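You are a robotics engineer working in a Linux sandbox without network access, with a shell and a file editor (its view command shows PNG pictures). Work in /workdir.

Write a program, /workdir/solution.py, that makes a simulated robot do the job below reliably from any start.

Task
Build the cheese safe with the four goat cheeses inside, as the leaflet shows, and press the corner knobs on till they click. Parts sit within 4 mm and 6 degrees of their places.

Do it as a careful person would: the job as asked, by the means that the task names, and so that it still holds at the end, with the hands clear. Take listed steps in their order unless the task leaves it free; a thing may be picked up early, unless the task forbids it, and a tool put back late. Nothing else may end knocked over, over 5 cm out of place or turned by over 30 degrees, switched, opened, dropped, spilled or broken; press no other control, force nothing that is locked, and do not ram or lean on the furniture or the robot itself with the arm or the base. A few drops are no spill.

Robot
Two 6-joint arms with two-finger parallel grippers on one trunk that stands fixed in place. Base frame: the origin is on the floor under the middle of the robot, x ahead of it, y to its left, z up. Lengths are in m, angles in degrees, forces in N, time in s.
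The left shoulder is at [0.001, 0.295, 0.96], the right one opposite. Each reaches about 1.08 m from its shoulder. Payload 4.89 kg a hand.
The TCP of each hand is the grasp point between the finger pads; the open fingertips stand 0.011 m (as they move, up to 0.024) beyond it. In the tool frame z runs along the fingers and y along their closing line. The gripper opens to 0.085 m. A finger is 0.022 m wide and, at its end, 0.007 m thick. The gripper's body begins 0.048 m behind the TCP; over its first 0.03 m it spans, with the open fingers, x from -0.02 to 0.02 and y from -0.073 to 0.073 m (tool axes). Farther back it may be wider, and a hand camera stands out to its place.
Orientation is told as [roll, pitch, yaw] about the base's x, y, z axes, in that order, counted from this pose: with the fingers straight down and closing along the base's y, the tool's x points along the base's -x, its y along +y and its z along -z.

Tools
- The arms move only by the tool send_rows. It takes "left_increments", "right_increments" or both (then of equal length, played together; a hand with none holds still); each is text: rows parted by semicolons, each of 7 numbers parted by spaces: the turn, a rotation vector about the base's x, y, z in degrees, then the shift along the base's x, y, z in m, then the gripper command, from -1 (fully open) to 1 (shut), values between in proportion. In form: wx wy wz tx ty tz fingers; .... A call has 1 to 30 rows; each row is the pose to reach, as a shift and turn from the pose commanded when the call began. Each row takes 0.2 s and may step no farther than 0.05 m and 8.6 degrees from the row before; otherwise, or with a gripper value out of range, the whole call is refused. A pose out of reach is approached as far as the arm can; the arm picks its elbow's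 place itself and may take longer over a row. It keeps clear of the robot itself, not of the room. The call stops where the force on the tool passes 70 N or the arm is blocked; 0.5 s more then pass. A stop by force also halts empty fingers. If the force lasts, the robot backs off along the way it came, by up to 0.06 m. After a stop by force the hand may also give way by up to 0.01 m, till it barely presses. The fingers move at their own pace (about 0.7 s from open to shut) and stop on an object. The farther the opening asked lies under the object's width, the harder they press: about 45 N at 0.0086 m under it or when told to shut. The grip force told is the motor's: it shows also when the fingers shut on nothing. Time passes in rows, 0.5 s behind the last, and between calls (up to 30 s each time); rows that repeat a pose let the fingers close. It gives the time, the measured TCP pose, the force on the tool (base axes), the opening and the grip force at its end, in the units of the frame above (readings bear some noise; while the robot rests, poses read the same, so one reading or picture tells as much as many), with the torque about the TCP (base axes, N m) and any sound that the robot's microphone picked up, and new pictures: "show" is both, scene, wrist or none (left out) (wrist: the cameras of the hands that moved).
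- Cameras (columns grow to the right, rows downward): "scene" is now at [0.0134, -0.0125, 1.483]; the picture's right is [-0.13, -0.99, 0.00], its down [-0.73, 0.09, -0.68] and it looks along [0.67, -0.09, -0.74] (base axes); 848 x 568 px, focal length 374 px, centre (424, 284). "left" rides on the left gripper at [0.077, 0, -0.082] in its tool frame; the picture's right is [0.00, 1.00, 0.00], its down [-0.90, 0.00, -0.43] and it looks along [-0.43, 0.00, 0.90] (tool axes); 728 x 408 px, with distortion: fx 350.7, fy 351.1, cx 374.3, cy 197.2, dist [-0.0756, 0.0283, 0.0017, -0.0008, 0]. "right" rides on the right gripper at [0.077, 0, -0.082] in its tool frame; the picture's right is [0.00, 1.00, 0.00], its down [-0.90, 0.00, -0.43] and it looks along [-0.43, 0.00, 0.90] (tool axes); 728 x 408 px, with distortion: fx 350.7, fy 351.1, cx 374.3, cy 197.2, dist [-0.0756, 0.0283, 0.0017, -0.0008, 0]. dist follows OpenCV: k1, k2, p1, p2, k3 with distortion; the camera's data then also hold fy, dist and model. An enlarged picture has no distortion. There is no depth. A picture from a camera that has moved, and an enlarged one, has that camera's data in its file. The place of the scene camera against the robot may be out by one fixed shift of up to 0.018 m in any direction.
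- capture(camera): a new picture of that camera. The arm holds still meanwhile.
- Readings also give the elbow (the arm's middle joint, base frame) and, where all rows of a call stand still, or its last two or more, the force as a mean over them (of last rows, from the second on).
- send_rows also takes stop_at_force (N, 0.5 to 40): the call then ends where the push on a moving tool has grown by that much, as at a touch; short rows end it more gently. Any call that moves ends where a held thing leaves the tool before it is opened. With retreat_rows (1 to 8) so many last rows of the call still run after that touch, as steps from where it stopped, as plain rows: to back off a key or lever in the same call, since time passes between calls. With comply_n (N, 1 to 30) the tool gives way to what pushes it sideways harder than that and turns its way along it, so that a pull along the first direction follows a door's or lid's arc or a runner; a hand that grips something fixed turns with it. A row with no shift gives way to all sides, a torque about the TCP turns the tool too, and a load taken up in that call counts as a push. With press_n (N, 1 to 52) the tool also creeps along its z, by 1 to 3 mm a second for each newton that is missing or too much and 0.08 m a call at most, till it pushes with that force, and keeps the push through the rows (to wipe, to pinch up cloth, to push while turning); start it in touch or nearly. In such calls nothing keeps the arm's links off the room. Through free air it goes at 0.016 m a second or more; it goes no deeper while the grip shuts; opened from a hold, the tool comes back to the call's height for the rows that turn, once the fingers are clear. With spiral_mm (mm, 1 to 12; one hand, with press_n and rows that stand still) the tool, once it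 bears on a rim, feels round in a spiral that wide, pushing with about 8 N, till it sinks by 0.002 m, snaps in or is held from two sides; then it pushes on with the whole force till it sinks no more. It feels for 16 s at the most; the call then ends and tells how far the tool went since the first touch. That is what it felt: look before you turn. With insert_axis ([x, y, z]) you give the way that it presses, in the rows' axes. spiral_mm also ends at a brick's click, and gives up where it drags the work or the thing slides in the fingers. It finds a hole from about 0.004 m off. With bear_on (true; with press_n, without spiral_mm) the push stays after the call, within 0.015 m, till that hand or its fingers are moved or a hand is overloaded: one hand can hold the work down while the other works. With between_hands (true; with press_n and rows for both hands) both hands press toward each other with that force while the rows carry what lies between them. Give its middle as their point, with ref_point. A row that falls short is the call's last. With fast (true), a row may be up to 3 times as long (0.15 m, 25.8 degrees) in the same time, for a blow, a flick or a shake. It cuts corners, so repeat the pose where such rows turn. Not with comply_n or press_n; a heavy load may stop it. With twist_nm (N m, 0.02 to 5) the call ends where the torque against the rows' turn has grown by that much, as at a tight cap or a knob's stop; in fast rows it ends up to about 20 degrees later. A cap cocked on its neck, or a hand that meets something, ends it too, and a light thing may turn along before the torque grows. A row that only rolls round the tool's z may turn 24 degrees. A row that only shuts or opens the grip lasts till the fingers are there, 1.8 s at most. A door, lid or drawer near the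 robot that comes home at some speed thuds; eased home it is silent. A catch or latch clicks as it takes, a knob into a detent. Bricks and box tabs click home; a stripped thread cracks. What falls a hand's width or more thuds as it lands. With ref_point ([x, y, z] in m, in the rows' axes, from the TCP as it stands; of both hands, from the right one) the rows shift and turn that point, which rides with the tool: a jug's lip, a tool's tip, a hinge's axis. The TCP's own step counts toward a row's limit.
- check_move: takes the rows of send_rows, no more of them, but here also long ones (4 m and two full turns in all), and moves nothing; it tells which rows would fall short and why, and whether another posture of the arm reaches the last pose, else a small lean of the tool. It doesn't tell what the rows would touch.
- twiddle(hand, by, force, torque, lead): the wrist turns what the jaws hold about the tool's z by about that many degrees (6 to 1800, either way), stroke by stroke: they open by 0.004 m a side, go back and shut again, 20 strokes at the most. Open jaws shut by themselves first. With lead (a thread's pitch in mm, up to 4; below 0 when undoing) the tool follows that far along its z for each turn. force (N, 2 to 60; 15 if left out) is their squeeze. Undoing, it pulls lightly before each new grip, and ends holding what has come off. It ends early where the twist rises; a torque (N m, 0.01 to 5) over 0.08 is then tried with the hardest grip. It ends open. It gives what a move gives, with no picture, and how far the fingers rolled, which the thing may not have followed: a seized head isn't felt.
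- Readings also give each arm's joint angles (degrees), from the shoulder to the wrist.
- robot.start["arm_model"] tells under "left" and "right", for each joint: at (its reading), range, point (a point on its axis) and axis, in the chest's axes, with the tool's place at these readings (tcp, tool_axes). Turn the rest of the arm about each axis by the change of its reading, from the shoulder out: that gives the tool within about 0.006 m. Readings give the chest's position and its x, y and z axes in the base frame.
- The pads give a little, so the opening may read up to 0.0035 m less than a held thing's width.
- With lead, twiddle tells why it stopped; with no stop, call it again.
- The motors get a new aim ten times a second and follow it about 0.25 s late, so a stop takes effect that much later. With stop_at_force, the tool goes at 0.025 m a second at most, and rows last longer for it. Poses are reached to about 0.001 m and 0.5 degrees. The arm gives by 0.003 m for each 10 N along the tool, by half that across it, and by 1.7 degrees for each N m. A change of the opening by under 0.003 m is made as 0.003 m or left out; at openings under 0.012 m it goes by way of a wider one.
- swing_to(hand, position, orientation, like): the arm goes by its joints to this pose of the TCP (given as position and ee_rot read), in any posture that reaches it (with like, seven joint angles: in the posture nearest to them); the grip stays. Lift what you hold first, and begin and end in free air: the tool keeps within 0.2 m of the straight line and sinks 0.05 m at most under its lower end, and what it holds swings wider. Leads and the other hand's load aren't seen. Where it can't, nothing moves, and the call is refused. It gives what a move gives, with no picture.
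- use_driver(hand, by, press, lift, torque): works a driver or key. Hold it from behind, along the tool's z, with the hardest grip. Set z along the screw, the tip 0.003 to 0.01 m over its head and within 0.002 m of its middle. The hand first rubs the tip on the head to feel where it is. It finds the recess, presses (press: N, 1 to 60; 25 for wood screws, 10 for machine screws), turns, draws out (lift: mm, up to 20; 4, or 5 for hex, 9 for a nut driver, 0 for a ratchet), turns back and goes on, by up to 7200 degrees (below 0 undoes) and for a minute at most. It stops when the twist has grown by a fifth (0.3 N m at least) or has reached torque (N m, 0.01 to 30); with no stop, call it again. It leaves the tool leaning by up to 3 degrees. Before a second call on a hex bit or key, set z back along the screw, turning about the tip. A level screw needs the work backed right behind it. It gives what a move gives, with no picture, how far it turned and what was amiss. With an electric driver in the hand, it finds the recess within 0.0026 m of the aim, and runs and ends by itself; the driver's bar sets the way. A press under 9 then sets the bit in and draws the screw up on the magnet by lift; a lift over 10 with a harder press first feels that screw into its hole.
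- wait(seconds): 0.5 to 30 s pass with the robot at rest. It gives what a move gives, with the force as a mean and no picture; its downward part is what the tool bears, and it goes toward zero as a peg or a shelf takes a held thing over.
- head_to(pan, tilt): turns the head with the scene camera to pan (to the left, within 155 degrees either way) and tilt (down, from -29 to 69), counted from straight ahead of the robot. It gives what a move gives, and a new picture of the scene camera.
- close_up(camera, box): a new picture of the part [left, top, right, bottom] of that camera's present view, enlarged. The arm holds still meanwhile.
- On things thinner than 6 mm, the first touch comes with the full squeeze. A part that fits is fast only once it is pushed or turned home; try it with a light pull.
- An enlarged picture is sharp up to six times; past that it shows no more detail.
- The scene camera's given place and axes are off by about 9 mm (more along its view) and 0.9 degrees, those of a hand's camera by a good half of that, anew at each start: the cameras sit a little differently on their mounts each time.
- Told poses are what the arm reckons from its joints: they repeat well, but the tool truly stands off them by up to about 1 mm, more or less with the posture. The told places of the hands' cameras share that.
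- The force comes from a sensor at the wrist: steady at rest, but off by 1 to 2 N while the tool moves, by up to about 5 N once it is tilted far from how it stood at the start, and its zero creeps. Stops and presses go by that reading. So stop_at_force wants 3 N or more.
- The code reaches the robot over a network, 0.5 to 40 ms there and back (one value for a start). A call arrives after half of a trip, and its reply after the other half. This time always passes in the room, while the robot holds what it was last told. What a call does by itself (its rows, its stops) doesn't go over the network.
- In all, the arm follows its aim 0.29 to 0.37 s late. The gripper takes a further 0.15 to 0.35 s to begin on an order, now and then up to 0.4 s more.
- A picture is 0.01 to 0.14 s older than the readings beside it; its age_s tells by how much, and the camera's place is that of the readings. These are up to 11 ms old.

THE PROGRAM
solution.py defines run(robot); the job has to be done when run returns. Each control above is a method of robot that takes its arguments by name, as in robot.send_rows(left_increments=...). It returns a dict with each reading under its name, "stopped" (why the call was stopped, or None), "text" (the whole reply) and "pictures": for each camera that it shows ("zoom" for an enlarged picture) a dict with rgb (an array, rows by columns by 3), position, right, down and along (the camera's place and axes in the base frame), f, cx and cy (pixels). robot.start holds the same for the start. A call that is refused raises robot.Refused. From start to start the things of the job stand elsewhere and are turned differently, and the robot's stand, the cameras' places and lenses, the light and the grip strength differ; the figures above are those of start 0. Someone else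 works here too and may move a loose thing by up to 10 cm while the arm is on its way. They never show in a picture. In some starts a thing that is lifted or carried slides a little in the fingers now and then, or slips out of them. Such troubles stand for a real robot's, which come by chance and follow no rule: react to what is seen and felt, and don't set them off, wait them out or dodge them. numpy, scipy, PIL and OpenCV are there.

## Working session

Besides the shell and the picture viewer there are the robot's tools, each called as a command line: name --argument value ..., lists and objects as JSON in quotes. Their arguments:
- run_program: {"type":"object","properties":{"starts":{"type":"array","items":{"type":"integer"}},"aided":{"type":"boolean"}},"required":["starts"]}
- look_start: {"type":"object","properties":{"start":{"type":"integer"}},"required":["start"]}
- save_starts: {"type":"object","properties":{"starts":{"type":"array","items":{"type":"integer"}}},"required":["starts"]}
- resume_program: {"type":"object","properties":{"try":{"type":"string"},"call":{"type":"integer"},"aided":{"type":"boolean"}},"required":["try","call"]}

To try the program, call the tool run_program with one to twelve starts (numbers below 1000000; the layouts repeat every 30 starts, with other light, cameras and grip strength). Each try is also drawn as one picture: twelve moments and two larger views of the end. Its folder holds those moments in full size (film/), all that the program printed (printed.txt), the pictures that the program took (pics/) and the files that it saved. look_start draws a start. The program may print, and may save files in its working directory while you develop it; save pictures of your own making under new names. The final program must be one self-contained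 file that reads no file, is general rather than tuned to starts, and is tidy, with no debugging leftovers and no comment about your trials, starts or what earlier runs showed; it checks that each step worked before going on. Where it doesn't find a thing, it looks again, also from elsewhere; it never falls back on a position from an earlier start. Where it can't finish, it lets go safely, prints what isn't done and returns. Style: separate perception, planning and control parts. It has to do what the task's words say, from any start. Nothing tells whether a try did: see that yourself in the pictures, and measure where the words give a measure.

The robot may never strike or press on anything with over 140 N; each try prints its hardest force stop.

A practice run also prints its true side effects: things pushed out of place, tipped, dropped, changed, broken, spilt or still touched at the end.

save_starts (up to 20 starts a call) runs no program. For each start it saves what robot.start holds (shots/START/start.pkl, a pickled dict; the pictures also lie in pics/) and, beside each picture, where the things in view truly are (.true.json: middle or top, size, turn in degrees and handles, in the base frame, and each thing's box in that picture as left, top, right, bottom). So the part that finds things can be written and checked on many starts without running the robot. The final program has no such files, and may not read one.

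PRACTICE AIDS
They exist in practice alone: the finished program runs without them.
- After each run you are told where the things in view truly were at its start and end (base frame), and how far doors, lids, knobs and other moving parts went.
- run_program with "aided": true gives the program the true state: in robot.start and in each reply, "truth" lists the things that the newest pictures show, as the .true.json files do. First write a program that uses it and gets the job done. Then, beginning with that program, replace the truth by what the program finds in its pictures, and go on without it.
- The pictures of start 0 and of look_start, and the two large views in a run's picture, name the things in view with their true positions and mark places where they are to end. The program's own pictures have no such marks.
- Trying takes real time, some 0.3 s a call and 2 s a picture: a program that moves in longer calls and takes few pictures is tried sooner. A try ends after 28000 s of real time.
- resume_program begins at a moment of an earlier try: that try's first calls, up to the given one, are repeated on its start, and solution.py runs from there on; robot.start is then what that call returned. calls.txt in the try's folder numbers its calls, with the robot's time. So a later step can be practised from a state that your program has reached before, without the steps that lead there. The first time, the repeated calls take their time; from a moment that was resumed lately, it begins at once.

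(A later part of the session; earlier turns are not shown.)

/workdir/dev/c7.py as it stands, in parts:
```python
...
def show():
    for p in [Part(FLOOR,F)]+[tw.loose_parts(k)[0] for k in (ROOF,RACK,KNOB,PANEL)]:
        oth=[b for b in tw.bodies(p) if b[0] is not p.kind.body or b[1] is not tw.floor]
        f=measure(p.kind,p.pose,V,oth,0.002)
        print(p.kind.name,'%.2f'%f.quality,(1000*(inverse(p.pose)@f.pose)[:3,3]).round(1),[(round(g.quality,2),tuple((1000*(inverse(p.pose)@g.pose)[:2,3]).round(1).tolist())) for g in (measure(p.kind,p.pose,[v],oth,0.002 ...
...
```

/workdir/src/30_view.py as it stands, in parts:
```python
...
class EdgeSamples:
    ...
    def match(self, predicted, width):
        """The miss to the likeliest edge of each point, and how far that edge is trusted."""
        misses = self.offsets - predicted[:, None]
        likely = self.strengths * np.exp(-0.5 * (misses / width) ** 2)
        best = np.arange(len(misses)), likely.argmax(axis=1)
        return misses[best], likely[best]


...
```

run_program --starts '[322,323,324,325,326,327,328,329,330,331,332,333]' --aided true

```text
start 322: the program ran to its end; ended at 418 s after 195 calls; force stops 0; side effects: none; picture: runs/012_start322/film.png
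truly, at the start (base frame, m): cheese safe floor middle [0.829, -0.267, 0.757], turned -45.0 degrees; drying rack middle [0.691, 0.019, 0.776], turned -45.0 degrees; goat cheese middle [0.86, -0.448, 0.753], turned -45.0 degrees; goat cheese middle [0.917, -0.504, 0.753], turned -45.0 degrees; goat cheese middle [0.974, -0.561, 0.753], turned -45.0 degrees; goat cheese middle [1.03, -0.618, 0.753], turned -45.0 degrees; grooved post middle [0.906, -0.395, 0.82], turned -45.0 degrees; grooved post middle [0.945, -0.434, 0.82], turned -45.0 degrees; grooved post middle [0.949, -0.352, 0.82], turned -45.0 degrees; grooved post middle [0.988, -0.391, 0.82], turned -45.0 degrees; gauze panel middle [0.489, -0.016, 0.801], turned 45.0 degrees; gauze panel middle [0.529, -0.055, 0.801], turned 45.0 degrees; gauze panel middle [0.568, -0.095, 0.801], turned 45.0 degrees; front panel middle [0.612, -0.138, 0.801], turned 45.0 degrees; safe roof middle [1.104, -0.473, 0.762], turned -45.0 degrees; corner knob middle [0.614, -0.206, 0.753], turned -45.0 degrees
truly, at the end (base frame, m): cheese safe floor middle [0.829, -0.267, 0.757], turned -45.0 degrees; drying rack middle [0.829, -0.267, 0.806], turned -45.0 degrees; goat cheese middle [0.828, -0.314, 0.794], turned -45.0 degrees; goat cheese middle [0.829, -0.221, 0.794], turned -45.0 degrees; goat cheese middle [0.782, -0.267, 0.794], turned -43.0 degrees; grooved post middle [0.935, -0.268, 0.831], turned 135.0 degrees; grooved post middle [0.829, -0.161, 0.831], turned -135.0 degrees; grooved post middle [0.723, -0.267, 0.831], turned -45.0 degrees; grooved post middle [0.829, -0.374, 0.831], turned 45.0 degrees; gauze panel middle [0.882, -0.321, 0.831], turned 45.0 degrees; gauze panel middle [0.776, -0.214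, 0.831], turned 45.0 degrees; gauze panel middle [0.881, -0.214, 0.831], turned 135.0 degrees; front panel middle [0.772, -0.324, 0.831], turned -45.0 degrees; safe roof middle [0.829, -0.268, 0.91], turned -45.0 degrees; corner knob middle [0.723, -0.267, 0.912], turned -41.0 degrees; corner knob middle [0.935, -0.268, 0.912], turned -46.0 degrees
mount (1.8 -0.6 5.7 mm; -0.1 -0.3 0.4) q 0.85 floor [ 0.8289 -0.2673  0.7421] err(-0.3 -0.1 0.1; yaw 90.0 tilt 0)
found {'rack': 1, 'chees': 4, 'post': 4, 'gauze': 3, 'front': 1, 'roof': 1, 'knob': 4}
The cheese safe is built.
end: calls 195 t 418.2 cpu 58

start 323: the program ran to its end; ended at 436 s after 199 calls; force stops 0; side effects: none; picture: runs/012_start323/film.png
truly, at the start (base frame, m): cheese safe floor middle [0.811, -0.278, 0.757], turned -45.0 degrees; drying rack middle [0.672, 0.008, 0.776], turned -45.0 degrees; goat cheese middle [0.843, -0.459, 0.753], turned -45.0 degrees; goat cheese middle [0.9, -0.515, 0.753], turned -45.0 degrees; goat cheese middle [0.957, -0.572, 0.753], turned -45.0 degrees; goat cheese middle [1.013, -0.628, 0.753], turned -45.0 degrees; grooved post middle [0.889, -0.406, 0.82], turned -45.0 degrees; grooved post middle [0.928, -0.444, 0.82], turned -45.0 degrees; grooved post middle [0.931, -0.363, 0.82], turned -45.0 degrees; grooved post middle [0.97, -0.402, 0.82], turned -45.0 degrees; gauze panel middle [0.471, -0.028, 0.801], turned 45.0 degrees; gauze panel middle [0.51, -0.067, 0.801], turned 45.0 degrees; gauze panel middle [0.55, -0.107, 0.801], turned 45.0 degrees; front panel middle [0.593, -0.15, 0.801], turned 45.0 degrees; safe roof middle [1.087, -0.483, 0.762], turned -45.0 degrees; corner knob middle [0.596, -0.217, 0.753], turned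 -45.0 degrees
truly, at the end (base frame, m): cheese safe floor middle [0.811, -0.278, 0.757], turned -45.0 degrees; drying rack middle [0.811, -0.278, 0.806], turned -45.0 degrees; goat cheese middle [0.811, -0.325, 0.794], turned -45.0 degrees; goat cheese middle [0.81, -0.232, 0.794], turned -45.0 degrees; goat cheese middle [0.857, -0.278, 0.794], turned -45.0 degrees; goat cheese middle [0.764, -0.279, 0.794], turned -45.0 degrees; grooved post middle [0.811, -0.172, 0.831], turned -135.0 degrees; grooved post middle [0.811, -0.384, 0.831], turned 45.0 degrees; grooved post middle [0.705, -0.279, 0.831], turned -45.0 degrees; gauze panel middle [0.758, -0.225, 0.831], turned 45.0 degrees; gauze panel middle [0.864, -0.331, 0.831], turned 45.0 degrees; gauze panel middle [0.864, -0.225, 0.831], turned 135.0 degrees; front panel middle [0.755, -0.335, 0.831], turned -45.0 degrees; safe roof middle [0.811, -0.279, 0.91], turned -45.0 degrees; corner knob middle [0.705, -0.279, 0.912], turned -45.0 degrees; corner knob middle [0.811, -0.172, 0.912], turned -45.0 degrees
mount (0.2 -0.4 -3.4 mm; 0.2 0.4 -0.2) q 0.88 floor [ 0.8101 -0.2777  0.7421] err(-0.4 0.8 0.1; yaw 90.1 tilt 0)
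found {'rack': 1, 'chees': 4, 'post': 4, 'gauze': 3, 'front': 1, 'roof': 1, 'knob': 4}
The cheese safe is built.
end: calls 199 t 436.2 cpu 62

start 324: the program ran to its end; ended at 441 s after 202 calls; force stops 0; side effects: none; picture: runs/012_start324/film.png
truly, at the start (base frame, m): cheese safe floor middle [0.812, -0.271, 0.757], turned -46.0 degrees; drying rack middle [0.679, 0.017, 0.776], turned -46.0 degrees; goat cheese middle [0.841, -0.452, 0.753], turned -46.0 degrees; goat cheese middle [0.897, -0.509, 0.753], turned -46.0 degrees; goat cheese middle [0.953, -0.567, 0.753], turned -46.0 degrees; goat cheese middle [1.008, -0.624, 0.753], turned -46.0 degrees; grooved post middle [0.888, -0.4, 0.82], turned -46.0 degrees; grooved post middle [0.926, -0.439, 0.82], turned -46.0 degrees; grooved post middle [0.931, -0.358, 0.82], turned -46.0 degrees; grooved post middle [0.969, -0.397, 0.82], turned -46.0 degrees; gauze panel middle [0.477, -0.014, 0.801], turned 44.0 degrees; gauze panel middle [0.516, -0.054, 0.801], turned 44.0 degrees; gauze panel middle [0.555, -0.095, 0.801], turned 44.0 degrees; front panel middle [0.597, -0.138, 0.801], turned 44.0 degrees; safe roof middle [1.085, -0.48, 0.762], turned -46.0 degrees; corner knob middle [0.599, -0.206, 0.753], turned -46.0 degrees
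truly, at the end (base frame, m): cheese safe floor middle [0.812, -0.271, 0.757], turned -46.0 degrees; drying rack middle [0.813, -0.271, 0.806], turned -46.0 degrees; goat cheese middle [0.812, -0.225, 0.794], turned -46.0 degrees; goat cheese middle [0.812, -0.318, 0.794], turned -46.0 degrees; goat cheese middle [0.859, -0.272, 0.794], turned -47.0 degrees; goat cheese middle [0.766, -0.27, 0.794], turned -42.0 degrees; grooved post middle [0.918, -0.273, 0.831], turned 134.0 degrees; grooved post middle [0.814, -0.165, 0.831], turned -136.0 degrees; grooved post middle [0.811, -0.377, 0.831], turned 44.0 degrees; grooved post middle [0.706, -0.269, 0.831], turned -46.0 degrees; gauze panel middle [0.864, -0.325, 0.831], turned 44.0 degrees; gauze panel middle [0.76, -0.217, 0.831], turned 44.0 degrees; gauze panel middle [0.866, -0.219, 0.831], turned 134.0 degrees; front panel middle [0.755, -0.327, 0.831], turned -46.0 degrees; safe roof middle [0.812, -0.272, 0.91], turned -46.0 degrees; corner knob middle [0.706, -0.269, 0.912], turned -45.0 degrees
mount (-0.6 2.0 6.3 mm; 0.1 0.2 -0.0) q 0.87 floor [ 0.8117 -0.2704  0.7421] err(0.2 0.6 0.1; yaw 90.1 tilt 0)
found {'rack': 1, 'chees': 4, 'post': 4, 'gauze': 3, 'front': 1, 'roof': 1, 'knob': 4}
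Trying again: the roof has slipped out of the fingers.
The cheese safe is built.
end: calls 202 t 440.7 cpu 63

start 325: the program ran to its end; ended at 568 s after 305 calls; force stops 0; side effects: none; picture: runs/012_start325/film.png
truly, at the start (base frame, m): cheese safe floor middle [0.829, -0.267, 0.757], turned -45.0 degrees; drying rack middle [0.691, 0.019, 0.776], turned -45.0 degrees; goat cheese middle [0.861, -0.448, 0.753], turned -45.0 degrees; goat cheese middle [0.917, -0.504, 0.753], turned -45.0 degrees; goat cheese middle [0.974, -0.561, 0.753], turned -45.0 degrees; goat cheese middle [1.03, -0.617, 0.753], turned -45.0 degrees; grooved post middle [0.906, -0.395, 0.82], turned -45.0 degrees; grooved post middle [0.945, -0.433, 0.82], turned -45.0 degrees; grooved post middle [0.949, -0.352, 0.82], turned -45.0 degrees; grooved post middle [0.988, -0.391, 0.82], turned -45.0 degrees; gauze panel middle [0.489, -0.016, 0.801], turned 45.0 degrees; gauze panel middle [0.529, -0.055, 0.801], turned 45.0 degrees; gauze panel middle [0.569, -0.095, 0.801], turned 45.0 degrees; front panel middle [0.612, -0.138, 0.801], turned 45.0 degrees; safe roof middle [1.105, -0.472, 0.762], turned -45.0 degrees; corner knob middle [0.614, -0.206, 0.753], turned -45.0 degrees
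truly, at the end (base frame, m): cheese safe floor middle [0.829, -0.267, 0.757], turned -45.0 degrees; drying rack middle [0.828, -0.268, 0.806], turned -45.0 degrees; goat cheese middle [0.829, -0.221, 0.794], turned -45.0 degrees; goat cheese middle [0.829, -0.314, 0.794], turned -56.0 degrees; goat cheese middle [0.874, -0.268, 0.794], turned -44.0 degrees; goat cheese middle [0.782, -0.267, 0.794], turned -47.0 degrees; grooved post middle [0.935, -0.267, 0.831], turned 135.0 degrees; grooved post middle [0.829, -0.161, 0.831], turned -135.0 degrees; grooved post middle [0.723, -0.267, 0.832], turned -45.0 degrees; grooved post middle [0.829, -0.373, 0.831], turned 45.0 degrees; gauze panel middle [0.882, -0.32, 0.831], turned 45.0 degrees; gauze panel middle [0.775, -0.214, 0.831], turned 45.0 degrees; gauze panel middle [0.881, -0.214, 0.831], turned 135.0 degrees; front panel middle [0.772, -0.324, 0.831], turned -45.0 degrees; safe roof middle [0.829, -0.267, 0.91], turned -45.0 degrees; corner knob middle [0.829, -0.373, 0.912], turned -45.0 degrees
mount (3.5 5.5 -2.7 mm; 0.0 0.1 0.4) q 0.89 floor [ 0.8289 -0.2664  0.7412] err(0.3 0.5 -0.8; yaw 90.0 tilt 0)
found {'rack': 1, 'chees': 4, 'post': 4, 'gauze': 3, 'front': 1, 'roof': 1, 'knob': 4}
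Trying again: the cheese has slipped out of the fingers.
Trying again: the cheese doesn't go in.
Trying again: the cheese doesn't go in.
The cheese safe is built.
end: calls 305 t 568.3 cpu 93

start 326: the program ran to its end; ended at 480 s after 229 calls; force stops 0; side effects: none; picture: runs/012_start326/film.png
truly, at the start (base frame, m): cheese safe floor middle [0.799, -0.253, 0.757], turned -46.0 degrees; drying rack middle [0.665, 0.035, 0.776], turned -46.0 degrees; goat cheese middle [0.827, -0.434, 0.753], turned -46.0 degrees; goat cheese middle [0.883, -0.492, 0.753], turned -46.0 degrees; goat cheese middle [0.939, -0.549, 0.753], turned -46.0 degrees; goat cheese middle [0.994, -0.607, 0.753], turned -46.0 degrees; grooved post middle [0.874, -0.382, 0.82], turned -46.0 degrees; grooved post middle [0.913, -0.421, 0.82], turned -46.0 degrees; grooved post middle [0.917, -0.34, 0.82], turned -46.0 degrees; grooved post middle [0.956, -0.38, 0.82], turned -46.0 degrees; gauze panel middle [0.463, 0.004, 0.801], turned 44.0 degrees; gauze panel middle [0.502, -0.036, 0.801], turned 44.0 degrees; gauze panel middle [0.541, -0.077, 0.801], turned 44.0 degrees; front panel middle [0.584, -0.12, 0.801], turned 44.0 degrees; safe roof middle [1.071, -0.463, 0.762], turned -46.0 degrees; corner knob middle [0.585, -0.188, 0.753], turned -46.0 degrees
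truly, at the end (base frame, m): cheese safe floor middle [0.799, -0.253, 0.757], turned -46.0 degrees; drying rack middle [0.798, -0.253, 0.806], turned -46.0 degrees; goat cheese middle [0.8, -0.207, 0.794], turned -46.0 degrees; goat cheese middle [0.752, -0.253, 0.794], turned -45.0 degrees; grooved post middle [0.797, -0.359, 0.831], turned 44.0 degrees; grooved post middle [0.801, -0.147, 0.831], turned -136.0 degrees; grooved post middle [0.905, -0.255, 0.832], turned 134.0 degrees; grooved post middle [0.692, -0.252, 0.832], turned -46.0 degrees; gauze panel middle [0.853, -0.201, 0.831], turned -46.0 degrees; gauze panel middle [0.851, -0.307, 0.831], turned 44.0 degrees; gauze panel middle [0.747, -0.199, 0.831], turned 44.0 degrees; front panel middle [0.741, -0.309, 0.831], turned -46.0 degrees; safe roof middle [0.799, -0.254, 0.91], turned -46.0 degrees; corner knob middle [0.692, -0.252, 0.912], turned -45.0 degrees; corner knob middle [0.797, -0.359, 0.912], turned -46.0 degrees; corner knob middle [0.801, -0.147, 0.912], turned -44.0 degrees
mount (-3.9 6.9 4.0 mm; 0.1 0.1 0.1) q 0.90 floor [ 0.7983 -0.2544  0.7412] err(-1.5 -0.5 -0.8; yaw 90.0 tilt 0)
found {'rack': 1, 'chees': 4, 'post': 4, 'gauze': 3, 'front': 1, 'roof': 1, 'knob': 4}
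Trying again: the safe isn't where it was.
The cheese safe is built.
end: calls 229 t 480.5 cpu 72

start 327: the program ran to its end; ended at 391 s after 87 calls; force stops 0; side effects: none; picture: runs/012_start327/film.png
truly, at the start (base frame, m): cheese safe floor middle [0.806, -0.26, 0.757], turned -44.0 degrees; drying rack middle [0.662, 0.023, 0.776], turned -44.0 degrees; goat cheese middle [0.842, -0.44, 0.753], turned -44.0 degrees; goat cheese middle [0.9, -0.495, 0.753], turned -44.0 degrees; goat cheese middle [0.957, -0.55, 0.753], turned -44.0 degrees; goat cheese middle [1.015, -0.606, 0.753], turned -44.0 degrees; grooved post middle [0.887, -0.386, 0.82], turned -44.0 degrees; grooved post middle [0.926, -0.424, 0.82], turned -44.0 degrees; grooved post middle [0.928, -0.342, 0.82], turned -44.0 degrees; grooved post middle [0.968, -0.38, 0.82], turned -44.0 degrees; gauze panel middle [0.461, -0.016, 0.801], turned 46.0 degrees; gauze panel middle [0.502, -0.055, 0.801], turned 46.0 degrees; gauze panel middle [0.542, -0.093, 0.801], turned 46.0 degrees; front panel middle [0.586, -0.135, 0.801], turned 46.0 degrees; safe roof middle [1.086, -0.459, 0.762], turned -44.0 degrees; corner knob middle [0.591, -0.203, 0.753], turned -44.0 degrees
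truly, at the end (base frame, m): cheese safe floor middle [0.806, -0.26, 0.757], turned -44.0 degrees; drying rack middle [0.807, -0.26, 0.806], turned -44.0 degrees; goat cheese middle [0.805, -0.213, 0.794], turned -43.0 degrees; goat cheese middle [0.807, -0.307, 0.794], turned -44.0 degrees; goat cheese middle [0.853, -0.259, 0.794], turned -44.0 degrees; goat cheese middle [0.76, -0.261, 0.794], turned -44.0 degrees; grooved post middle [0.887, -0.386, 0.82], turned -44.0 degrees; grooved post middle [0.926, -0.424, 0.82], turned -44.0 degrees; grooved post middle [0.928, -0.342, 0.82], turned -44.0 degrees; grooved post middle [0.968, -0.38, 0.82], turned -44.0 degrees; gauze panel middle [0.461, -0.016, 0.801], turned 46.0 degrees; gauze panel middle [0.502, -0.055, 0.801], turned 46.0 degrees; gauze panel middle [0.542, -0.093, 0.801], turned 46.0 degrees; front panel middle [0.586, -0.135, 0.801], turned 46.0 degrees; safe roof middle [1.086, -0.459, 0.762], turned -44.0 degrees; corner knob middle [0.591, -0.203, 0.753], turned -44.0 degrees
mount (-1.3 -1.6 -6.2 mm; -0.2 -0.2 0.0) q 0.84 floor [ 0.8062 -0.2604  0.7423] err(-0.2 -0.4 0.3; yaw 90.1 tilt 0)
found {'rack': 1, 'chees': 4, 'post': 4, 'gauze': 3, 'front': 1, 'roof': 1, 'knob': 4}
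Trying again: no post can be reached.
Trying again: no post can be reached.
Trying again: no post can be reached.
Trying again: no post can be reached.
Trying again: no post can be reached.
Trying again: no post can be reached.
Trying again: no post can be reached.
Trying again: no post can be reached.
Stopped because no post can be reached. Not in place: 4 x post, 3 x gauze panel, 1 x front panel, 1 x roof, 4 x knob.
end: calls 87 t 391.1 cpu 1664

start 328: the program ran to its end; ended at 437 s after 224 calls; force stops 0; side effects: none; picture: runs/012_start328/film.png
truly, at the start (base frame, m): cheese safe floor middle [0.815, -0.26, 0.757], turned -44.0 degrees; drying rack middle [0.674, 0.025, 0.776], turned -44.0 degrees; goat cheese middle [0.849, -0.44, 0.753], turned -44.0 degrees; goat cheese middle [0.906, -0.496, 0.753], turned -44.0 degrees; goat cheese middle [0.963, -0.552, 0.753], turned -44.0 degrees; goat cheese middle [1.02, -0.608, 0.753], turned -44.0 degrees; grooved post middle [0.894, -0.387, 0.82], turned -44.0 degrees; grooved post middle [0.933, -0.425, 0.82], turned -44.0 degrees; grooved post middle [0.936, -0.344, 0.82], turned -44.0 degrees; grooved post middle [0.975, -0.382, 0.82], turned -44.0 degrees; gauze panel middle [0.473, -0.012, 0.801], turned 46.0 degrees; gauze panel middle [0.513, -0.051, 0.801], turned 46.0 degrees; gauze panel middle [0.553, -0.09, 0.801], turned 46.0 degrees; front panel middle [0.597, -0.133, 0.801], turned 46.0 degrees; safe roof middle [1.093, -0.463, 0.762], turned -44.0 degrees; corner knob middle [0.6, -0.201, 0.753], turned -44.0 degrees
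truly, at the end (base frame, m): cheese safe floor middle [0.815, -0.26, 0.757], turned -44.0 degrees; drying rack middle [0.816, -0.26, 0.806], turned -44.0 degrees; goat cheese middle [0.815, -0.214, 0.794], turned -44.0 degrees; goat cheese middle [0.815, -0.306, 0.794], turned -44.0 degrees; goat cheese middle [0.862, -0.26, 0.794], turned -44.0 degrees; goat cheese middle [0.768, -0.26, 0.794], turned -45.0 degrees; grooved post middle [0.921, -0.259, 0.831], turned 136.0 degrees; grooved post middle [0.814, -0.154, 0.831], turned -134.0 degrees; grooved post middle [0.816, -0.366, 0.831], turned 46.0 degrees; grooved post middle [0.709, -0.261, 0.831], turned -44.0 degrees; gauze panel middle [0.869, -0.312, 0.831], turned 46.0 degrees; gauze panel middle [0.762, -0.207, 0.831], turned 46.0 degrees; gauze panel middle [0.867, -0.207, 0.831], turned 136.0 degrees; front panel middle [0.759, -0.317, 0.831], turned -45.0 degrees; safe roof middle [0.815, -0.261, 0.91], turned -44.0 degrees; corner knob middle [0.709, -0.261, 0.912], turned -45.0 degrees
mount (-3.5 0.6 -0.9 mm; -0.4 0.0 -0.7) q 0.87 floor [ 0.8156 -0.2599  0.7422] err(0.4 -0.3 0.2; yaw 89.5 tilt 0)
found {'rack': 1, 'chees': 4, 'post': 4, 'gauze': 3, 'front': 1, 'roof': 1, 'knob': 4}
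The cheese safe is built.
end: calls 224 t 437.2 cpu 64

start 329: the program ran to its end; ended at 414 s after 200 calls; force stops 0; side effects: none; picture: runs/012_start329/film.png
truly, at the start (base frame, m): cheese safe floor middle [0.829, -0.287, 0.757], turned -46.0 degrees; drying rack middle [0.697, 0.002, 0.776], turned -46.0 degrees; goat cheese middle [0.857, -0.467, 0.753], turned -46.0 degrees; goat cheese middle [0.913, -0.525, 0.753], turned -46.0 degrees; goat cheese middle [0.968, -0.583, 0.753], turned -46.0 degrees; goat cheese middle [1.024, -0.641, 0.753], turned -46.0 degrees; grooved post middle [0.904, -0.415, 0.82], turned -46.0 degrees; grooved post middle [0.942, -0.455, 0.82], turned -46.0 degrees; grooved post middle [0.947, -0.374, 0.82], turned -46.0 degrees; grooved post middle [0.986, -0.413, 0.82], turned -46.0 degrees; gauze panel middle [0.495, -0.028, 0.801], turned 44.0 degrees; gauze panel middle [0.533, -0.069, 0.801], turned 44.0 degrees; gauze panel middle [0.572, -0.109, 0.801], turned 44.0 degrees; front panel middle [0.614, -0.153, 0.801], turned 44.0 degrees; safe roof middle [1.101, -0.497, 0.762], turned -46.0 degrees; corner knob middle [0.616, -0.221, 0.753], turned -46.0 degrees
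truly, at the end (base frame, m): cheese safe floor middle [0.829, -0.287, 0.757], turned -46.0 degrees; drying rack middle [0.829, -0.286, 0.806], turned -46.0 degrees; goat cheese middle [0.828, -0.333, 0.794], turned -46.0 degrees; goat cheese middle [0.83, -0.241, 0.794], turned -46.0 degrees; goat cheese middle [0.876, -0.287, 0.794], turned -46.0 degrees; goat cheese middle [0.782, -0.286, 0.794], turned -47.0 degrees; grooved post middle [0.935, -0.289, 0.832], turned 134.0 degrees; grooved post middle [0.723, -0.285, 0.832], turned -46.0 degrees; grooved post middle [0.827, -0.393, 0.831], turned 44.0 degrees; grooved post middle [0.831, -0.181, 0.831], turned -137.0 degrees; gauze panel middle [0.777, -0.233, 0.831], turned 44.0 degrees; gauze panel middle [0.881, -0.34, 0.831], turned 44.0 degrees; gauze panel middle [0.883, -0.235, 0.831], turned -46.0 degrees; front panel middle [0.772, -0.343, 0.831], turned -46.0 degrees; safe roof middle [0.829, -0.287, 0.91], turned -46.0 degrees; corner knob middle [0.723, -0.285, 0.912], turned -46.0 degrees
mount (-0.9 1.2 1.2 mm; -0.5 -0.2 0.4) q 0.87 floor [ 0.8278 -0.2863  0.742 ] err(-0.3 1.3 -0.0; yaw 89.9 tilt 0)
found {'rack': 1, 'chees': 4, 'post': 4, 'gauze': 3, 'front': 1, 'roof': 1, 'knob': 4}
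Trying again: the rack has slipped out of the fingers.
The cheese safe is built.
end: calls 200 t 413.7 cpu 57

start 330: the program ran to its end; ended at 441 s after 213 calls; force stops 0; side effects: none; picture: runs/012_start330/film.png
truly, at the start (base frame, m): cheese safe floor middle [0.829, -0.267, 0.757], turned -45.0 degrees; drying rack middle [0.691, 0.019, 0.776], turned -45.0 degrees; goat cheese middle [0.861, -0.448, 0.753], turned -45.0 degrees; goat cheese middle [0.917, -0.504, 0.753], turned -45.0 degrees; goat cheese middle [0.974, -0.561, 0.753], turned -45.0 degrees; goat cheese middle [1.03, -0.617, 0.753], turned -45.0 degrees; grooved post middle [0.906, -0.395, 0.82], turned -45.0 degrees; grooved post middle [0.945, -0.433, 0.82], turned -45.0 degrees; grooved post middle [0.949, -0.352, 0.82], turned -45.0 degrees; grooved post middle [0.988, -0.391, 0.82], turned -45.0 degrees; gauze panel middle [0.489, -0.016, 0.801], turned 45.0 degrees; gauze panel middle [0.529, -0.055, 0.801], turned 45.0 degrees; gauze panel middle [0.569, -0.095, 0.801], turned 45.0 degrees; front panel middle [0.612, -0.138, 0.801], turned 45.0 degrees; safe roof middle [1.105, -0.472, 0.762], turned -45.0 degrees; corner knob middle [0.614, -0.206, 0.753], turned -45.0 degrees
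truly, at the end (base frame, m): cheese safe floor middle [0.83, -0.273, 0.757], turned -41.0 degrees; drying rack middle [0.83, -0.273, 0.806], turned -41.0 degrees; goat cheese middle [0.833, -0.318, 0.794], turned -42.0 degrees; goat cheese middle [0.827, -0.228, 0.794], turned -42.0 degrees; goat cheese middle [0.876, -0.27, 0.794], turned -41.0 degrees; goat cheese middle [0.783, -0.275, 0.794], turned -42.0 degrees; grooved post middle [0.936, -0.266, 0.832], turned 139.0 degrees; grooved post middle [0.823, -0.167, 0.831], turned -131.0 degrees; grooved post middle [0.724, -0.28, 0.832], turned -41.0 degrees; grooved post middle [0.837, -0.379, 0.831], turned 49.0 degrees; gauze panel middle [0.887, -0.322, 0.831], turned 49.0 degrees; gauze panel middle [0.774, -0.224, 0.831], turned 49.0 degrees; gauze panel middle [0.88, -0.217, 0.831], turned 139.0 degrees; front panel middle [0.778, -0.333, 0.831], turned -41.0 degrees; safe roof middle [0.83, -0.273, 0.91], turned -41.0 degrees; corner knob middle [0.823, -0.167, 0.912], turned -41.0 degrees
mount (2.4 3.0 2.9 mm; -0.1 0.1 0.5) q 0.92 floor [ 0.8283 -0.2669  0.742 ] err(-0.4 0.6 0.0; yaw 90.0 tilt 0)
found {'rack': 1, 'chees': 4, 'post': 4, 'gauze': 3, 'front': 1, 'roof': 1, 'knob': 4}
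Trying again: the arm fell short of its aim.
The cheese safe is built.
end: calls 213 t 441.2 cpu 60

start 331: the program ran to its end; ended at 513 s after 202 calls; force stops 0; side effects: none; picture: runs/012_start331/film.png
truly, at the start (base frame, m): cheese safe floor middle [0.805, -0.263, 0.757], turned -44.0 degrees; drying rack middle [0.662, 0.021, 0.776], turned -44.0 degrees; goat cheese middle [0.841, -0.442, 0.753], turned -44.0 degrees; goat cheese middle [0.898, -0.498, 0.753], turned -44.0 degrees; goat cheese middle [0.956, -0.553, 0.753], turned -44.0 degrees; goat cheese middle [1.014, -0.609, 0.753], turned -44.0 degrees; grooved post middle [0.886, -0.388, 0.82], turned -44.0 degrees; grooved post middle [0.925, -0.427, 0.82], turned -44.0 degrees; grooved post middle [0.927, -0.345, 0.82], turned -44.0 degrees; grooved post middle [0.967, -0.383, 0.82], turned -44.0 degrees; gauze panel middle [0.461, -0.018, 0.801], turned 46.0 degrees; gauze panel middle [0.502, -0.056, 0.801], turned 46.0 degrees; gauze panel middle [0.542, -0.095, 0.801], turned 46.0 degrees; front panel middle [0.586, -0.138, 0.801], turned 46.0 degrees; safe roof middle [1.085, -0.462, 0.762], turned -44.0 degrees; corner knob middle [0.59, -0.205, 0.753], turned -44.0 degrees
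truly, at the end (base frame, m): cheese safe floor middle [0.805, -0.263, 0.757], turned -44.0 degrees; drying rack middle [0.806, -0.262, 0.806], turned -44.0 degrees; goat cheese middle [0.805, -0.217, 0.794], turned -44.0 degrees; goat cheese middle [0.759, -0.264, 0.794], turned -44.0 degrees; grooved post middle [0.803, -0.156, 0.831], turned -134.0 degrees; grooved post middle [0.699, -0.264, 0.831], turned -44.0 degrees; grooved post middle [0.808, -0.369, 0.831], turned 46.0 degrees; gauze panel middle [0.857, -0.209, 0.831], turned -44.0 degrees; gauze panel middle [0.752, -0.211, 0.831], turned 46.0 degrees; gauze panel middle [0.86, -0.314, 0.831], turned 46.0 degrees; front panel middle [0.75, -0.32, 0.831], turned -44.0 degrees; safe roof middle [0.806, -0.262, 0.91], turned -44.0 degrees; corner knob middle [0.699, -0.264, 0.912], turned -43.0 degrees; corner knob middle [0.803, -0.156, 0.912], turned -44.0 degrees; corner knob middle [0.808, -0.369, 0.912], turned -43.0 degrees; corner knob middle [0.911, -0.26, 0.912], turned -44.0 degrees
mount (0.8 6.8 -4.0 mm; -0.2 -0.2 0.0) q 0.85 floor [ 0.8041 -0.2624  0.7413] err(-0.2 1.1 -0.7; yaw 90.2 tilt 0)
found {'rack': 1, 'chees': 4, 'post': 4, 'gauze': 3, 'front': 1, 'roof': 1, 'knob': 4}
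Trying again: the safe isn't where it was.
The cheese safe is built.
end: calls 202 t 513.4 cpu 278

start 332: the program ran to its end; ended at 1091 s after 635 calls; force stops 0; side effects: none; picture: runs/012_start332/film.png
truly, at the start (base frame, m): cheese safe floor middle [0.819, -0.287, 0.757], turned -45.0 degrees; drying rack middle [0.683, 0.0, 0.776], turned -45.0 degrees; goat cheese middle [0.85, -0.468, 0.753], turned -45.0 degrees; goat cheese middle [0.906, -0.525, 0.753], turned -45.0 degrees; goat cheese middle [0.962, -0.582, 0.753], turned -45.0 degrees; goat cheese middle [1.019, -0.639, 0.753], turned -45.0 degrees; grooved post middle [0.896, -0.415, 0.82], turned -45.0 degrees; grooved post middle [0.935, -0.454, 0.82], turned -45.0 degrees; grooved post middle [0.939, -0.373, 0.82], turned -45.0 degrees; grooved post middle [0.978, -0.412, 0.82], turned -45.0 degrees; gauze panel middle [0.482, -0.033, 0.801], turned 45.0 degrees; gauze panel middle [0.521, -0.073, 0.801], turned 45.0 degrees; gauze panel middle [0.56, -0.113, 0.801], turned 45.0 degrees; front panel middle [0.603, -0.157, 0.801], turned 45.0 degrees; safe roof middle [1.094, -0.494, 0.762], turned -45.0 degrees; corner knob middle [0.606, -0.224, 0.753], turned -45.0 degrees
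truly, at the end (base frame, m): cheese safe floor middle [0.819, -0.287, 0.757], turned -45.0 degrees; drying rack middle [0.82, -0.288, 0.806], turned -45.0 degrees; goat cheese middle [0.82, -0.241, 0.794], turned -46.0 degrees; goat cheese middle [0.82, -0.334, 0.794], turned -45.0 degrees; goat cheese middle [0.866, -0.288, 0.794], turned -46.0 degrees; goat cheese middle [0.773, -0.287, 0.794], turned -44.0 degrees; grooved post middle [0.926, -0.288, 0.831], turned 135.0 degrees; grooved post middle [0.82, -0.182, 0.831], turned -135.0 degrees; grooved post middle [0.819, -0.393, 0.831], turned 45.0 degrees; grooved post middle [0.713, -0.287, 0.831], turned -45.0 degrees; gauze panel middle [0.873, -0.235, 0.831], turned -45.0 degrees; gauze panel middle [0.767, -0.234, 0.831], turned 45.0 degrees; gauze panel middle [0.872, -0.341, 0.831], turned 45.0 degrees; front panel middle [0.762, -0.344, 0.831], turned -45.0 degrees; safe roof middle [0.819, -0.287, 0.91], turned -45.0 degrees; corner knob middle [0.832, -0.215, 0.91], turned 90.0 degrees
mount (-0.4 0.1 -11.1 mm; 0.3 -0.1 -0.0) q 0.87 floor [ 0.8198 -0.2874  0.743 ] err(0.3 -0.8 1.0; yaw 89.6 tilt 0)
found {'rack': 1, 'chees': 4, 'post': 4, 'gauze': 3, 'front': 1, 'roof': 1, 'knob': 4}
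Trying again: the knob doesn't go in.
Trying again: the knob doesn't go in.
Trying again: the knob didn't stay in its place.
Trying again: no knob could be taken.
Trying again: no knob could be taken.
Trying again: no knob could be taken.
Trying again: no knob could be taken.
Trying again: a knob isn't to be found.
Stopped because no knob can be reached. Not in place: 1 x knob.
end: calls 635 t 1090.9 cpu 194

start 333: the program ran to its end; ended at 371 s after 94 calls; force stops 0; side effects: cheese cage post1 on the floor; picture: runs/012_start333/film.png
truly, at the start (base frame, m): cheese safe floor middle [0.808, -0.26, 0.757], turned -44.0 degrees; drying rack middle [0.667, 0.025, 0.776], turned -44.0 degrees; goat cheese middle [0.842, -0.44, 0.753], turned -44.0 degrees; goat cheese middle [0.899, -0.496, 0.753], turned -44.0 degrees; goat cheese middle [0.956, -0.552, 0.753], turned -44.0 degrees; goat cheese middle [1.014, -0.608, 0.753], turned -44.0 degrees; grooved post middle [0.887, -0.386, 0.82], turned -44.0 degrees; grooved post middle [0.927, -0.425, 0.82], turned -44.0 degrees; grooved post middle [0.929, -0.343, 0.82], turned -44.0 degrees; grooved post middle [0.969, -0.382, 0.82], turned -44.0 degrees; gauze panel middle [0.466, -0.012, 0.801], turned 46.0 degrees; gauze panel middle [0.506, -0.051, 0.801], turned 46.0 degrees; gauze panel middle [0.546, -0.091, 0.801], turned 46.0 degrees; front panel middle [0.589, -0.133, 0.801], turned 46.0 degrees; safe roof middle [1.086, -0.462, 0.762], turned -44.0 degrees; corner knob middle [0.593, -0.201, 0.753], turned -44.0 degrees
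truly, at the end (base frame, m): cheese safe floor middle [0.808, -0.26, 0.757], turned -44.0 degrees; drying rack middle [0.808, -0.259, 0.806], turned -44.0 degrees; goat cheese middle [0.807, -0.214, 0.794], turned -44.0 degrees; goat cheese middle [0.808, -0.306, 0.794], turned -44.0 degrees; goat cheese middle [0.854, -0.259, 0.794], turned -44.0 degrees; goat cheese middle [0.761, -0.261, 0.794], turned -44.0 degrees; grooved post middle [0.887, -0.386, 0.82], turned -44.0 degrees; grooved post middle [0.932, -0.625, 0.01], turned -46.0 degrees; grooved post middle [0.929, -0.343, 0.82], turned -44.0 degrees; grooved post middle [0.969, -0.382, 0.82], turned -44.0 degrees; gauze panel middle [0.466, -0.012, 0.801], turned 46.0 degrees; gauze panel middle [0.506, -0.051, 0.801], turned 46.0 degrees; gauze panel middle [0.546, -0.091, 0.801], turned 46.0 degrees; front panel middle [0.589, -0.133, 0.801], turned 46.0 degrees; safe roof middle [1.086, -0.462, 0.762], turned -44.0 degrees; corner knob middle [0.593, -0.201, 0.753], turned -44.0 degrees
mount (-3.5 3.3 -1.0 mm; 0.0 -0.2 0.1) q 0.88 floor [ 0.8074 -0.2602  0.7417] err(-0.6 0.3 -0.3; yaw 89.7 tilt 0)
found {'rack': 1, 'chees': 4, 'post': 4, 'gauze': 3, 'front': 1, 'roof': 1, 'knob': 4}
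Trying again: the post has slipped out of the fingers.
Trying again: no post can be reached.
Trying again: no post can be reached.
Trying again: no post can be reached.
Trying again: no post can be reached.
Trying again: no post can be reached.
Trying again: no post can be reached.
Trying again: no post can be reached.
Stopped because no post can be reached. Not in place: 4 x post, 3 x gauze panel, 1 x front panel, 1 x roof, 4 x knob.
end: calls 94 t 371.0 cpu 1454
```

```bash
cd /workdir; cat > dev/show.sh <<'EOF'
#!/bin/bash
# show.sh run from to : compact log
sed -E 's/stopped in row ([0-9]+) \(right hand\): the force on the tool changed.{0,40}/FS\1/; s/stopped in row ([0-9]+) \(right hand\): /STOP\1 /; s/; the commanded pose is now the//; s/np.float64//g; s/send_rows //; s/\{.stop_at_force.: ([0-9]+)\}/f\1/; s/ M \[[^]]*\]//' /workdir/runs/$1/log.txt | grep -v -E "facings|capture$" | awk -v a=$2 -v b=$3 '{if (match($0,/^   #[0-9]+/)) n=substr($0,5,RLENGTH-4)+0; if (n>=a && n<=b) print}' | cut -c1-${4:-190}
EOF
chmod +x dev/show.sh; dev/show.sh 012_start333 58 80; echo; dev/show.sh 012_start327 58 70 | awk '!/job post/ || c++<6'
```

```text
   #58 117.1 n2 f4 [1.009, -0.6074, 0.7693] [-0.1, -19.8, 0.6] F [-0.5, -0.4, 0.9] w 0.0621 0.1  
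   #59 118.5 n1  [1.0091, -0.6073, 0.7693] [-0.1, -19.8, 0.6] F [-0.4, -0.7, 0.8] w 0.0496 6.6  
   #60 119.3 n1  [1.0091, -0.6073, 0.7693] [-0.1, -19.8, 0.6] F [-0.3, -0.8, 0.6] w 0.0496 6.5  
   #61 125.7 n22  [0.7563, -0.2604, 0.8236] [-0.1, -19.8, 0.7] F [-0.7, -1.1, -0.1] w 0.0496 6.2  
 held cheese q 0.89/345 vs grip (0.3 0.5 0.1 mm; -0.2 0.2 -0.0) err(-0.2 0.9 -0.1; yaw -0.3 tilt 0)
 safe q 0.86/1762 err(0.0 0.6 -0.3; yaw -0.3 tilt 0) part vs seat (-0.0 -0.4 12.9 mm; -0.3 0.3 -0.0)
   #63 127.4 n2 f3 [0.7561, -0.2603, 0.8094] [-0.3, -20.3, 0.7] F [0.3, -0.8, -0.5] w 0.0496 7.1 FS2
  gap cheese (0, 0) -0.0013
   #64 129.2 n4  [0.7383, -0.2602, 0.8602] [-0.3, -20.4, 0.7] F [0.1, -0.3, 0.1] w 0.0621 0.0  
 placed cheese 0 q 0.99/231 (-0.5 -0.9 0.3 mm; -0.0 0.0 0.0) err(-0.2 1.0 -0.5; yaw -0.3 tilt 0)
 placed cheese 1 q 0.92/111 (0.0 -0.3 -0.4 mm; -0.0 0.0 -0.0) err(0.7 0.4 -0.2; yaw -0.3 tilt 0)
 placed cheese 2 q 0.89/114 (-0.5 -0.4 -0.5 mm; 0.0 0.0 -0.0) err(0.6 0.6 -0.0; yaw -0.3 tilt 0)
 placed cheese 3 q 1.00/108 (-0.4 -0.9 -0.1 mm; -0.0 -0.0 0.0) err(-0.3 1.3 -0.3; yaw -0.3 tilt 0)
== call 65 t 129 cpu 32 built 5
  job post 0 0 0 15 17.3787
   #66 133.9 n9  [0.9509, -0.365, 0.9556] [-0.1, -14.9, -43.6] F [-0.3, 0.0, 0.6] w 0.036 0.1  
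  found post 0 0.9202 489.0 1
 loose post q 0.92/489 (-54.9 0.9 0.1 mm; 0.0 0.0 -0.3) err(0.3 0.1 0.6; yaw 0.1 tilt 0)
  job post 0 0 0 5 5.1976
   #68 136.0 n2  [0.9205, -0.4184, 0.9581] [0.3, -5.0, -43.6] F [-0.4, -0.5, -0.5] w 0.036 0.1  
 loose post q 0.86/390 (0.5 -0.3 0.0 mm; 0.0 0.0 -1.0) err(-0.3 -0.3 0.6; yaw -0.8 tilt 0)
   #70 140.0 n3 f4 [0.9257, -0.424, 0.8755] [0.2, -4.9, -44.7] F [0.2, -0.5, 0.7] w 0.036 0.1  
   #71 141.5 n1  [0.9257, -0.424, 0.8755] [0.2, -4.9, -44.7] F [-0.1, -0.8, 0.7] w 0.0201 34.8  
   #72 144.9 n20  [0.8639, -0.4745, 0.9615] [0.1, -5.2, -45.1] F [0.1, -1.2, 0.1] w 0.0 27.7 STOP11 the held thing left the tool; the commanded pose is now th 
   #74 146.3 n1  [0.8639, -0.4741, 0.9614] [0.1, -5.1, -45.1] F [-0.2, -1.0, 0.3] w 0.036 0.2  ['heard: thud, thud']
  mishap the post has slipped out of the fingers
   #75 149.5 n8  [0.7689, -0.2722, 1.0416] [-0.1, -0.1, 15.6] F [-0.7, -0.5, 0.3] w 0.0852 0.0  
 placed post 0 q 0.26/285 (3.3 -2.1 -0.1 mm; 0.1 0.2 0.1) err(-220.4 -40.8 11.2; yaw -0.3 tilt 0)
 placed post 1 q 0.15/456 (2.1 0.7 -0.1 mm; -0.0 -0.0 -0.4) err(-40.8 70.4 11.2; yaw 89.7 tilt 0)
 placed post 2 q 0.08/636 (0.5 -2.7 0.4 mm; 0.2 0.1 0.1) err(70.4 -49.1 11.3; yaw 179.7 tilt 0)
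 placed post 3 q 0.06/600 (-2.9 -0.7 0.5 mm; 0.0 -0.2 -0.1) err(-49.1 -220.4 11.3; yaw -90.3 tilt 0)
== call 76 t 150 cpu 36 built 5
   #77 152.0 n4  [0.7791, -0.2882, 1.0414] [0.0, -0.1, 45.3] F [0.1, -0.7, -0.2] w 0.0852 0.0  
   #79 154.4 n8  [0.7345, -0.2579, 1.0418] [0.1, -10.0, -14.7] F [-0.7, -1.0, 0.6] w 0.0852 0.0  
  found post 0 0.779 828.0 2
  job post 0 0 0 5 10.1756
  job post 0 0 90 5 10.235
  job post 0 0 270 -5 13.2204
  job post 0 0 90 10 15.1591
  job post 0 0 0 10 15.1934
  job post 0 0 180 -5 16.3161
  job post 0 0 270 -10 18.1764
  job post 0 0 90 15 20.0671
  job post 0 0 0 15 20.1923
  job post 0 0 180 -10 21.4702
  job post 0 0 270 -15 23.1373
  job post 0 0 0 0 23.5979
  job post 0 0 90 0 23.7535
  job post 0 0 0 20 24.9463
  job post 0 0 90 20 24.9598
  job post 0 0 180 -15 26.5379
  job post 0 0 270 0 26.7282
  job post 0 0 270 -20 28.1044
  job post 0 0 180 0 29.6232
  job post 0 0 90 25 29.8375
  job post 3 0 0 0 30.0503
  job post 0 0 0 25 30.0633
  job post 0 0 180 -20 31.5982
  job post 3 0 90 0 31.9302
  job post 0 0 270 -25 33.0785
  job post 0 0 90 30 34.6994
  job post 3 0 0 -5 35.0515
  job post 3 0 0 5 35.1539
  job post 0 0 0 30 35.1664
  job post 3 0 180 0 35.9036
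  job post 0 0 180 -25 36.137
  job post 1 0 0 5 36.2968
  job post 1 0 90 5 36.5632
  job post 3 0 90 5 36.8061
  job post 3 0 90 -5 37.0174
  job post 0 0 270 -30 38.0604
  job post 1 0 270 -5 39.3785
  job post 3 0 0 10 40.3615
  job post 3 0 180 5 40.9154
  job post 1 0 0 10 41.1233
  job post 3 0 180 -5 41.1282
  job post 0 0 180 -30 41.2654
  job post 3 0 90 10 41.5397
  job post 1 0 90 10 41.6719
  job post 1 0 270 -10 44.5185
  job post 1 0 0 15 45.5013
  job post 3 0 90 15 46.1343
  job post 3 0 180 -10 46.415
  job post 1 0 90 15 46.8834
  job post 1 0 0 0 49.0119
  job post 1 0 90 0 49.2487
  job post 1 0 270 -15 49.7818
  job post 1 0 0 20 50.0975
  job post 3 0 90 20 50.5916
  job post 1 0 270 0 52.0534
  job post 1 0 90 20 52.1971
  job post 1 0 0 25 54.6163
  job post 3 0 90 25 54.9098
  job post 1 0 270 -20 55.168
  job post 3 0 0 -10 57.3367
  mishap no post can be reached

   #58 117.9 n15  [0.9915, -0.6059, 0.8196] [-0.2, -20.0, 1.2] F [0.9, 0.7, 0.4] w 0.062 0.1  
 loose cheese q 0.89/312 (0.8 -0.2 -0.4 mm; 0.0 0.0 0.0) err(0.4 -0.1 -0.2; yaw 0.1 tilt 0)
   #60 120.8 n2 f4 [1.0107, -0.6064, 0.7697] [-0.1, -20.0, 1.2] F [1.8, 0.5, -0.1] w 0.062 0.0  
   #61 122.9 n1  [1.0107, -0.6063, 0.77] [-0.2, -20.1, 1.2] F [1.8, 0.5, -0.1] w 0.0496 8.1  
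   #62 123.8 n1  [1.0107, -0.6063, 0.7699] [-0.2, -20.1, 1.2] F [1.7, 0.4, -0.1] w 0.0496 8.2  
   #63 130.2 n22  [0.7555, -0.2614, 0.8236] [-0.1, -20.1, 1.2] F [0.2, 0.3, -0.3] w 0.0496 8.5  
 held cheese q 0.86/327 vs grip (0.6 0.8 0.0 mm; -0.2 0.2 -0.0) err(0.9 0.6 -0.5; yaw 0.2 tilt 0)
 safe q 0.81/1795 err(1.0 0.9 -0.2; yaw 0.1 tilt 0) part vs seat (0.6 0.1 12.3 mm; -0.3 0.4 0.1)
   #65 132.4 n2 f3 [0.7555, -0.2615, 0.8105] [-0.3, -20.6, 1.2] F [1.3, 0.4, 1.2] w 0.0496 8.7 FS2
  gap cheese (0, 0) -0.0007
   #66 134.4 n4  [0.7367, -0.2619, 0.8603] [-0.3, -20.7, 1.2] F [0.9, 0.2, 0.2] w 0.062 0.1  
 placed cheese 0 q 0.99/225 (0.3 -0.8 0.4 mm; -0.0 0.0 0.0) err(0.7 1.1 0.4; yaw 0.0 tilt 0)
 placed cheese 1 q 0.92/111 (0.6 -1.1 -0.2 mm; -0.0 0.0 0.0) err(0.9 1.5 0.7; yaw 0.0 tilt 0)
 placed cheese 2 q 0.89/111 (-0.1 -0.7 -0.3 mm; 0.0 -0.0 0.0) err(1.1 1.0 0.7; yaw 0.0 tilt 0)
 placed cheese 3 q 1.00/114 (-0.5 -0.8 -0.1 mm; -0.0 -0.0 0.0) err(1.6 1.3 0.5; yaw -1.0 tilt 0)
== call 67 t 134 cpu 33 built 5
  job post 0 0 0 15 17.5125
   #68 139.7 n9  [0.95, -0.364, 0.9556] [0.1, -15.0, -43.0] F [0.4, 0.6, -0.5] w 0.036 0.0  
  found post 0 0.9024 492.0 1
 loose post q 0.90/492 (-54.7 1.3 -0.0 mm; 0.0 0.0 -0.9) err(0.7 0.1 1.0; yaw 0.4 tilt 0)
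  job post 0 0 0 5 5.347
   #70 142.0 n2  [0.9202, -0.4182, 0.9587] [0.2, -5.1, -42.9] F [0.8, 0.7, 0.0] w 0.036 0.1  
  found post 0 0.9191 408.0 1
 loose post q 0.92/408 (-54.3 0.1 0.0 mm; 0.0 0.0 -1.0) err(0.2 -0.7 1.1; yaw 0.0 tilt 0)
  job post 0 0 0 5 9.9457
  job post 0 0 90 5 12.587
  job post 0 0 270 -5 12.6767
  job post 0 0 0 10 14.984
  mishap no post can be reached
```

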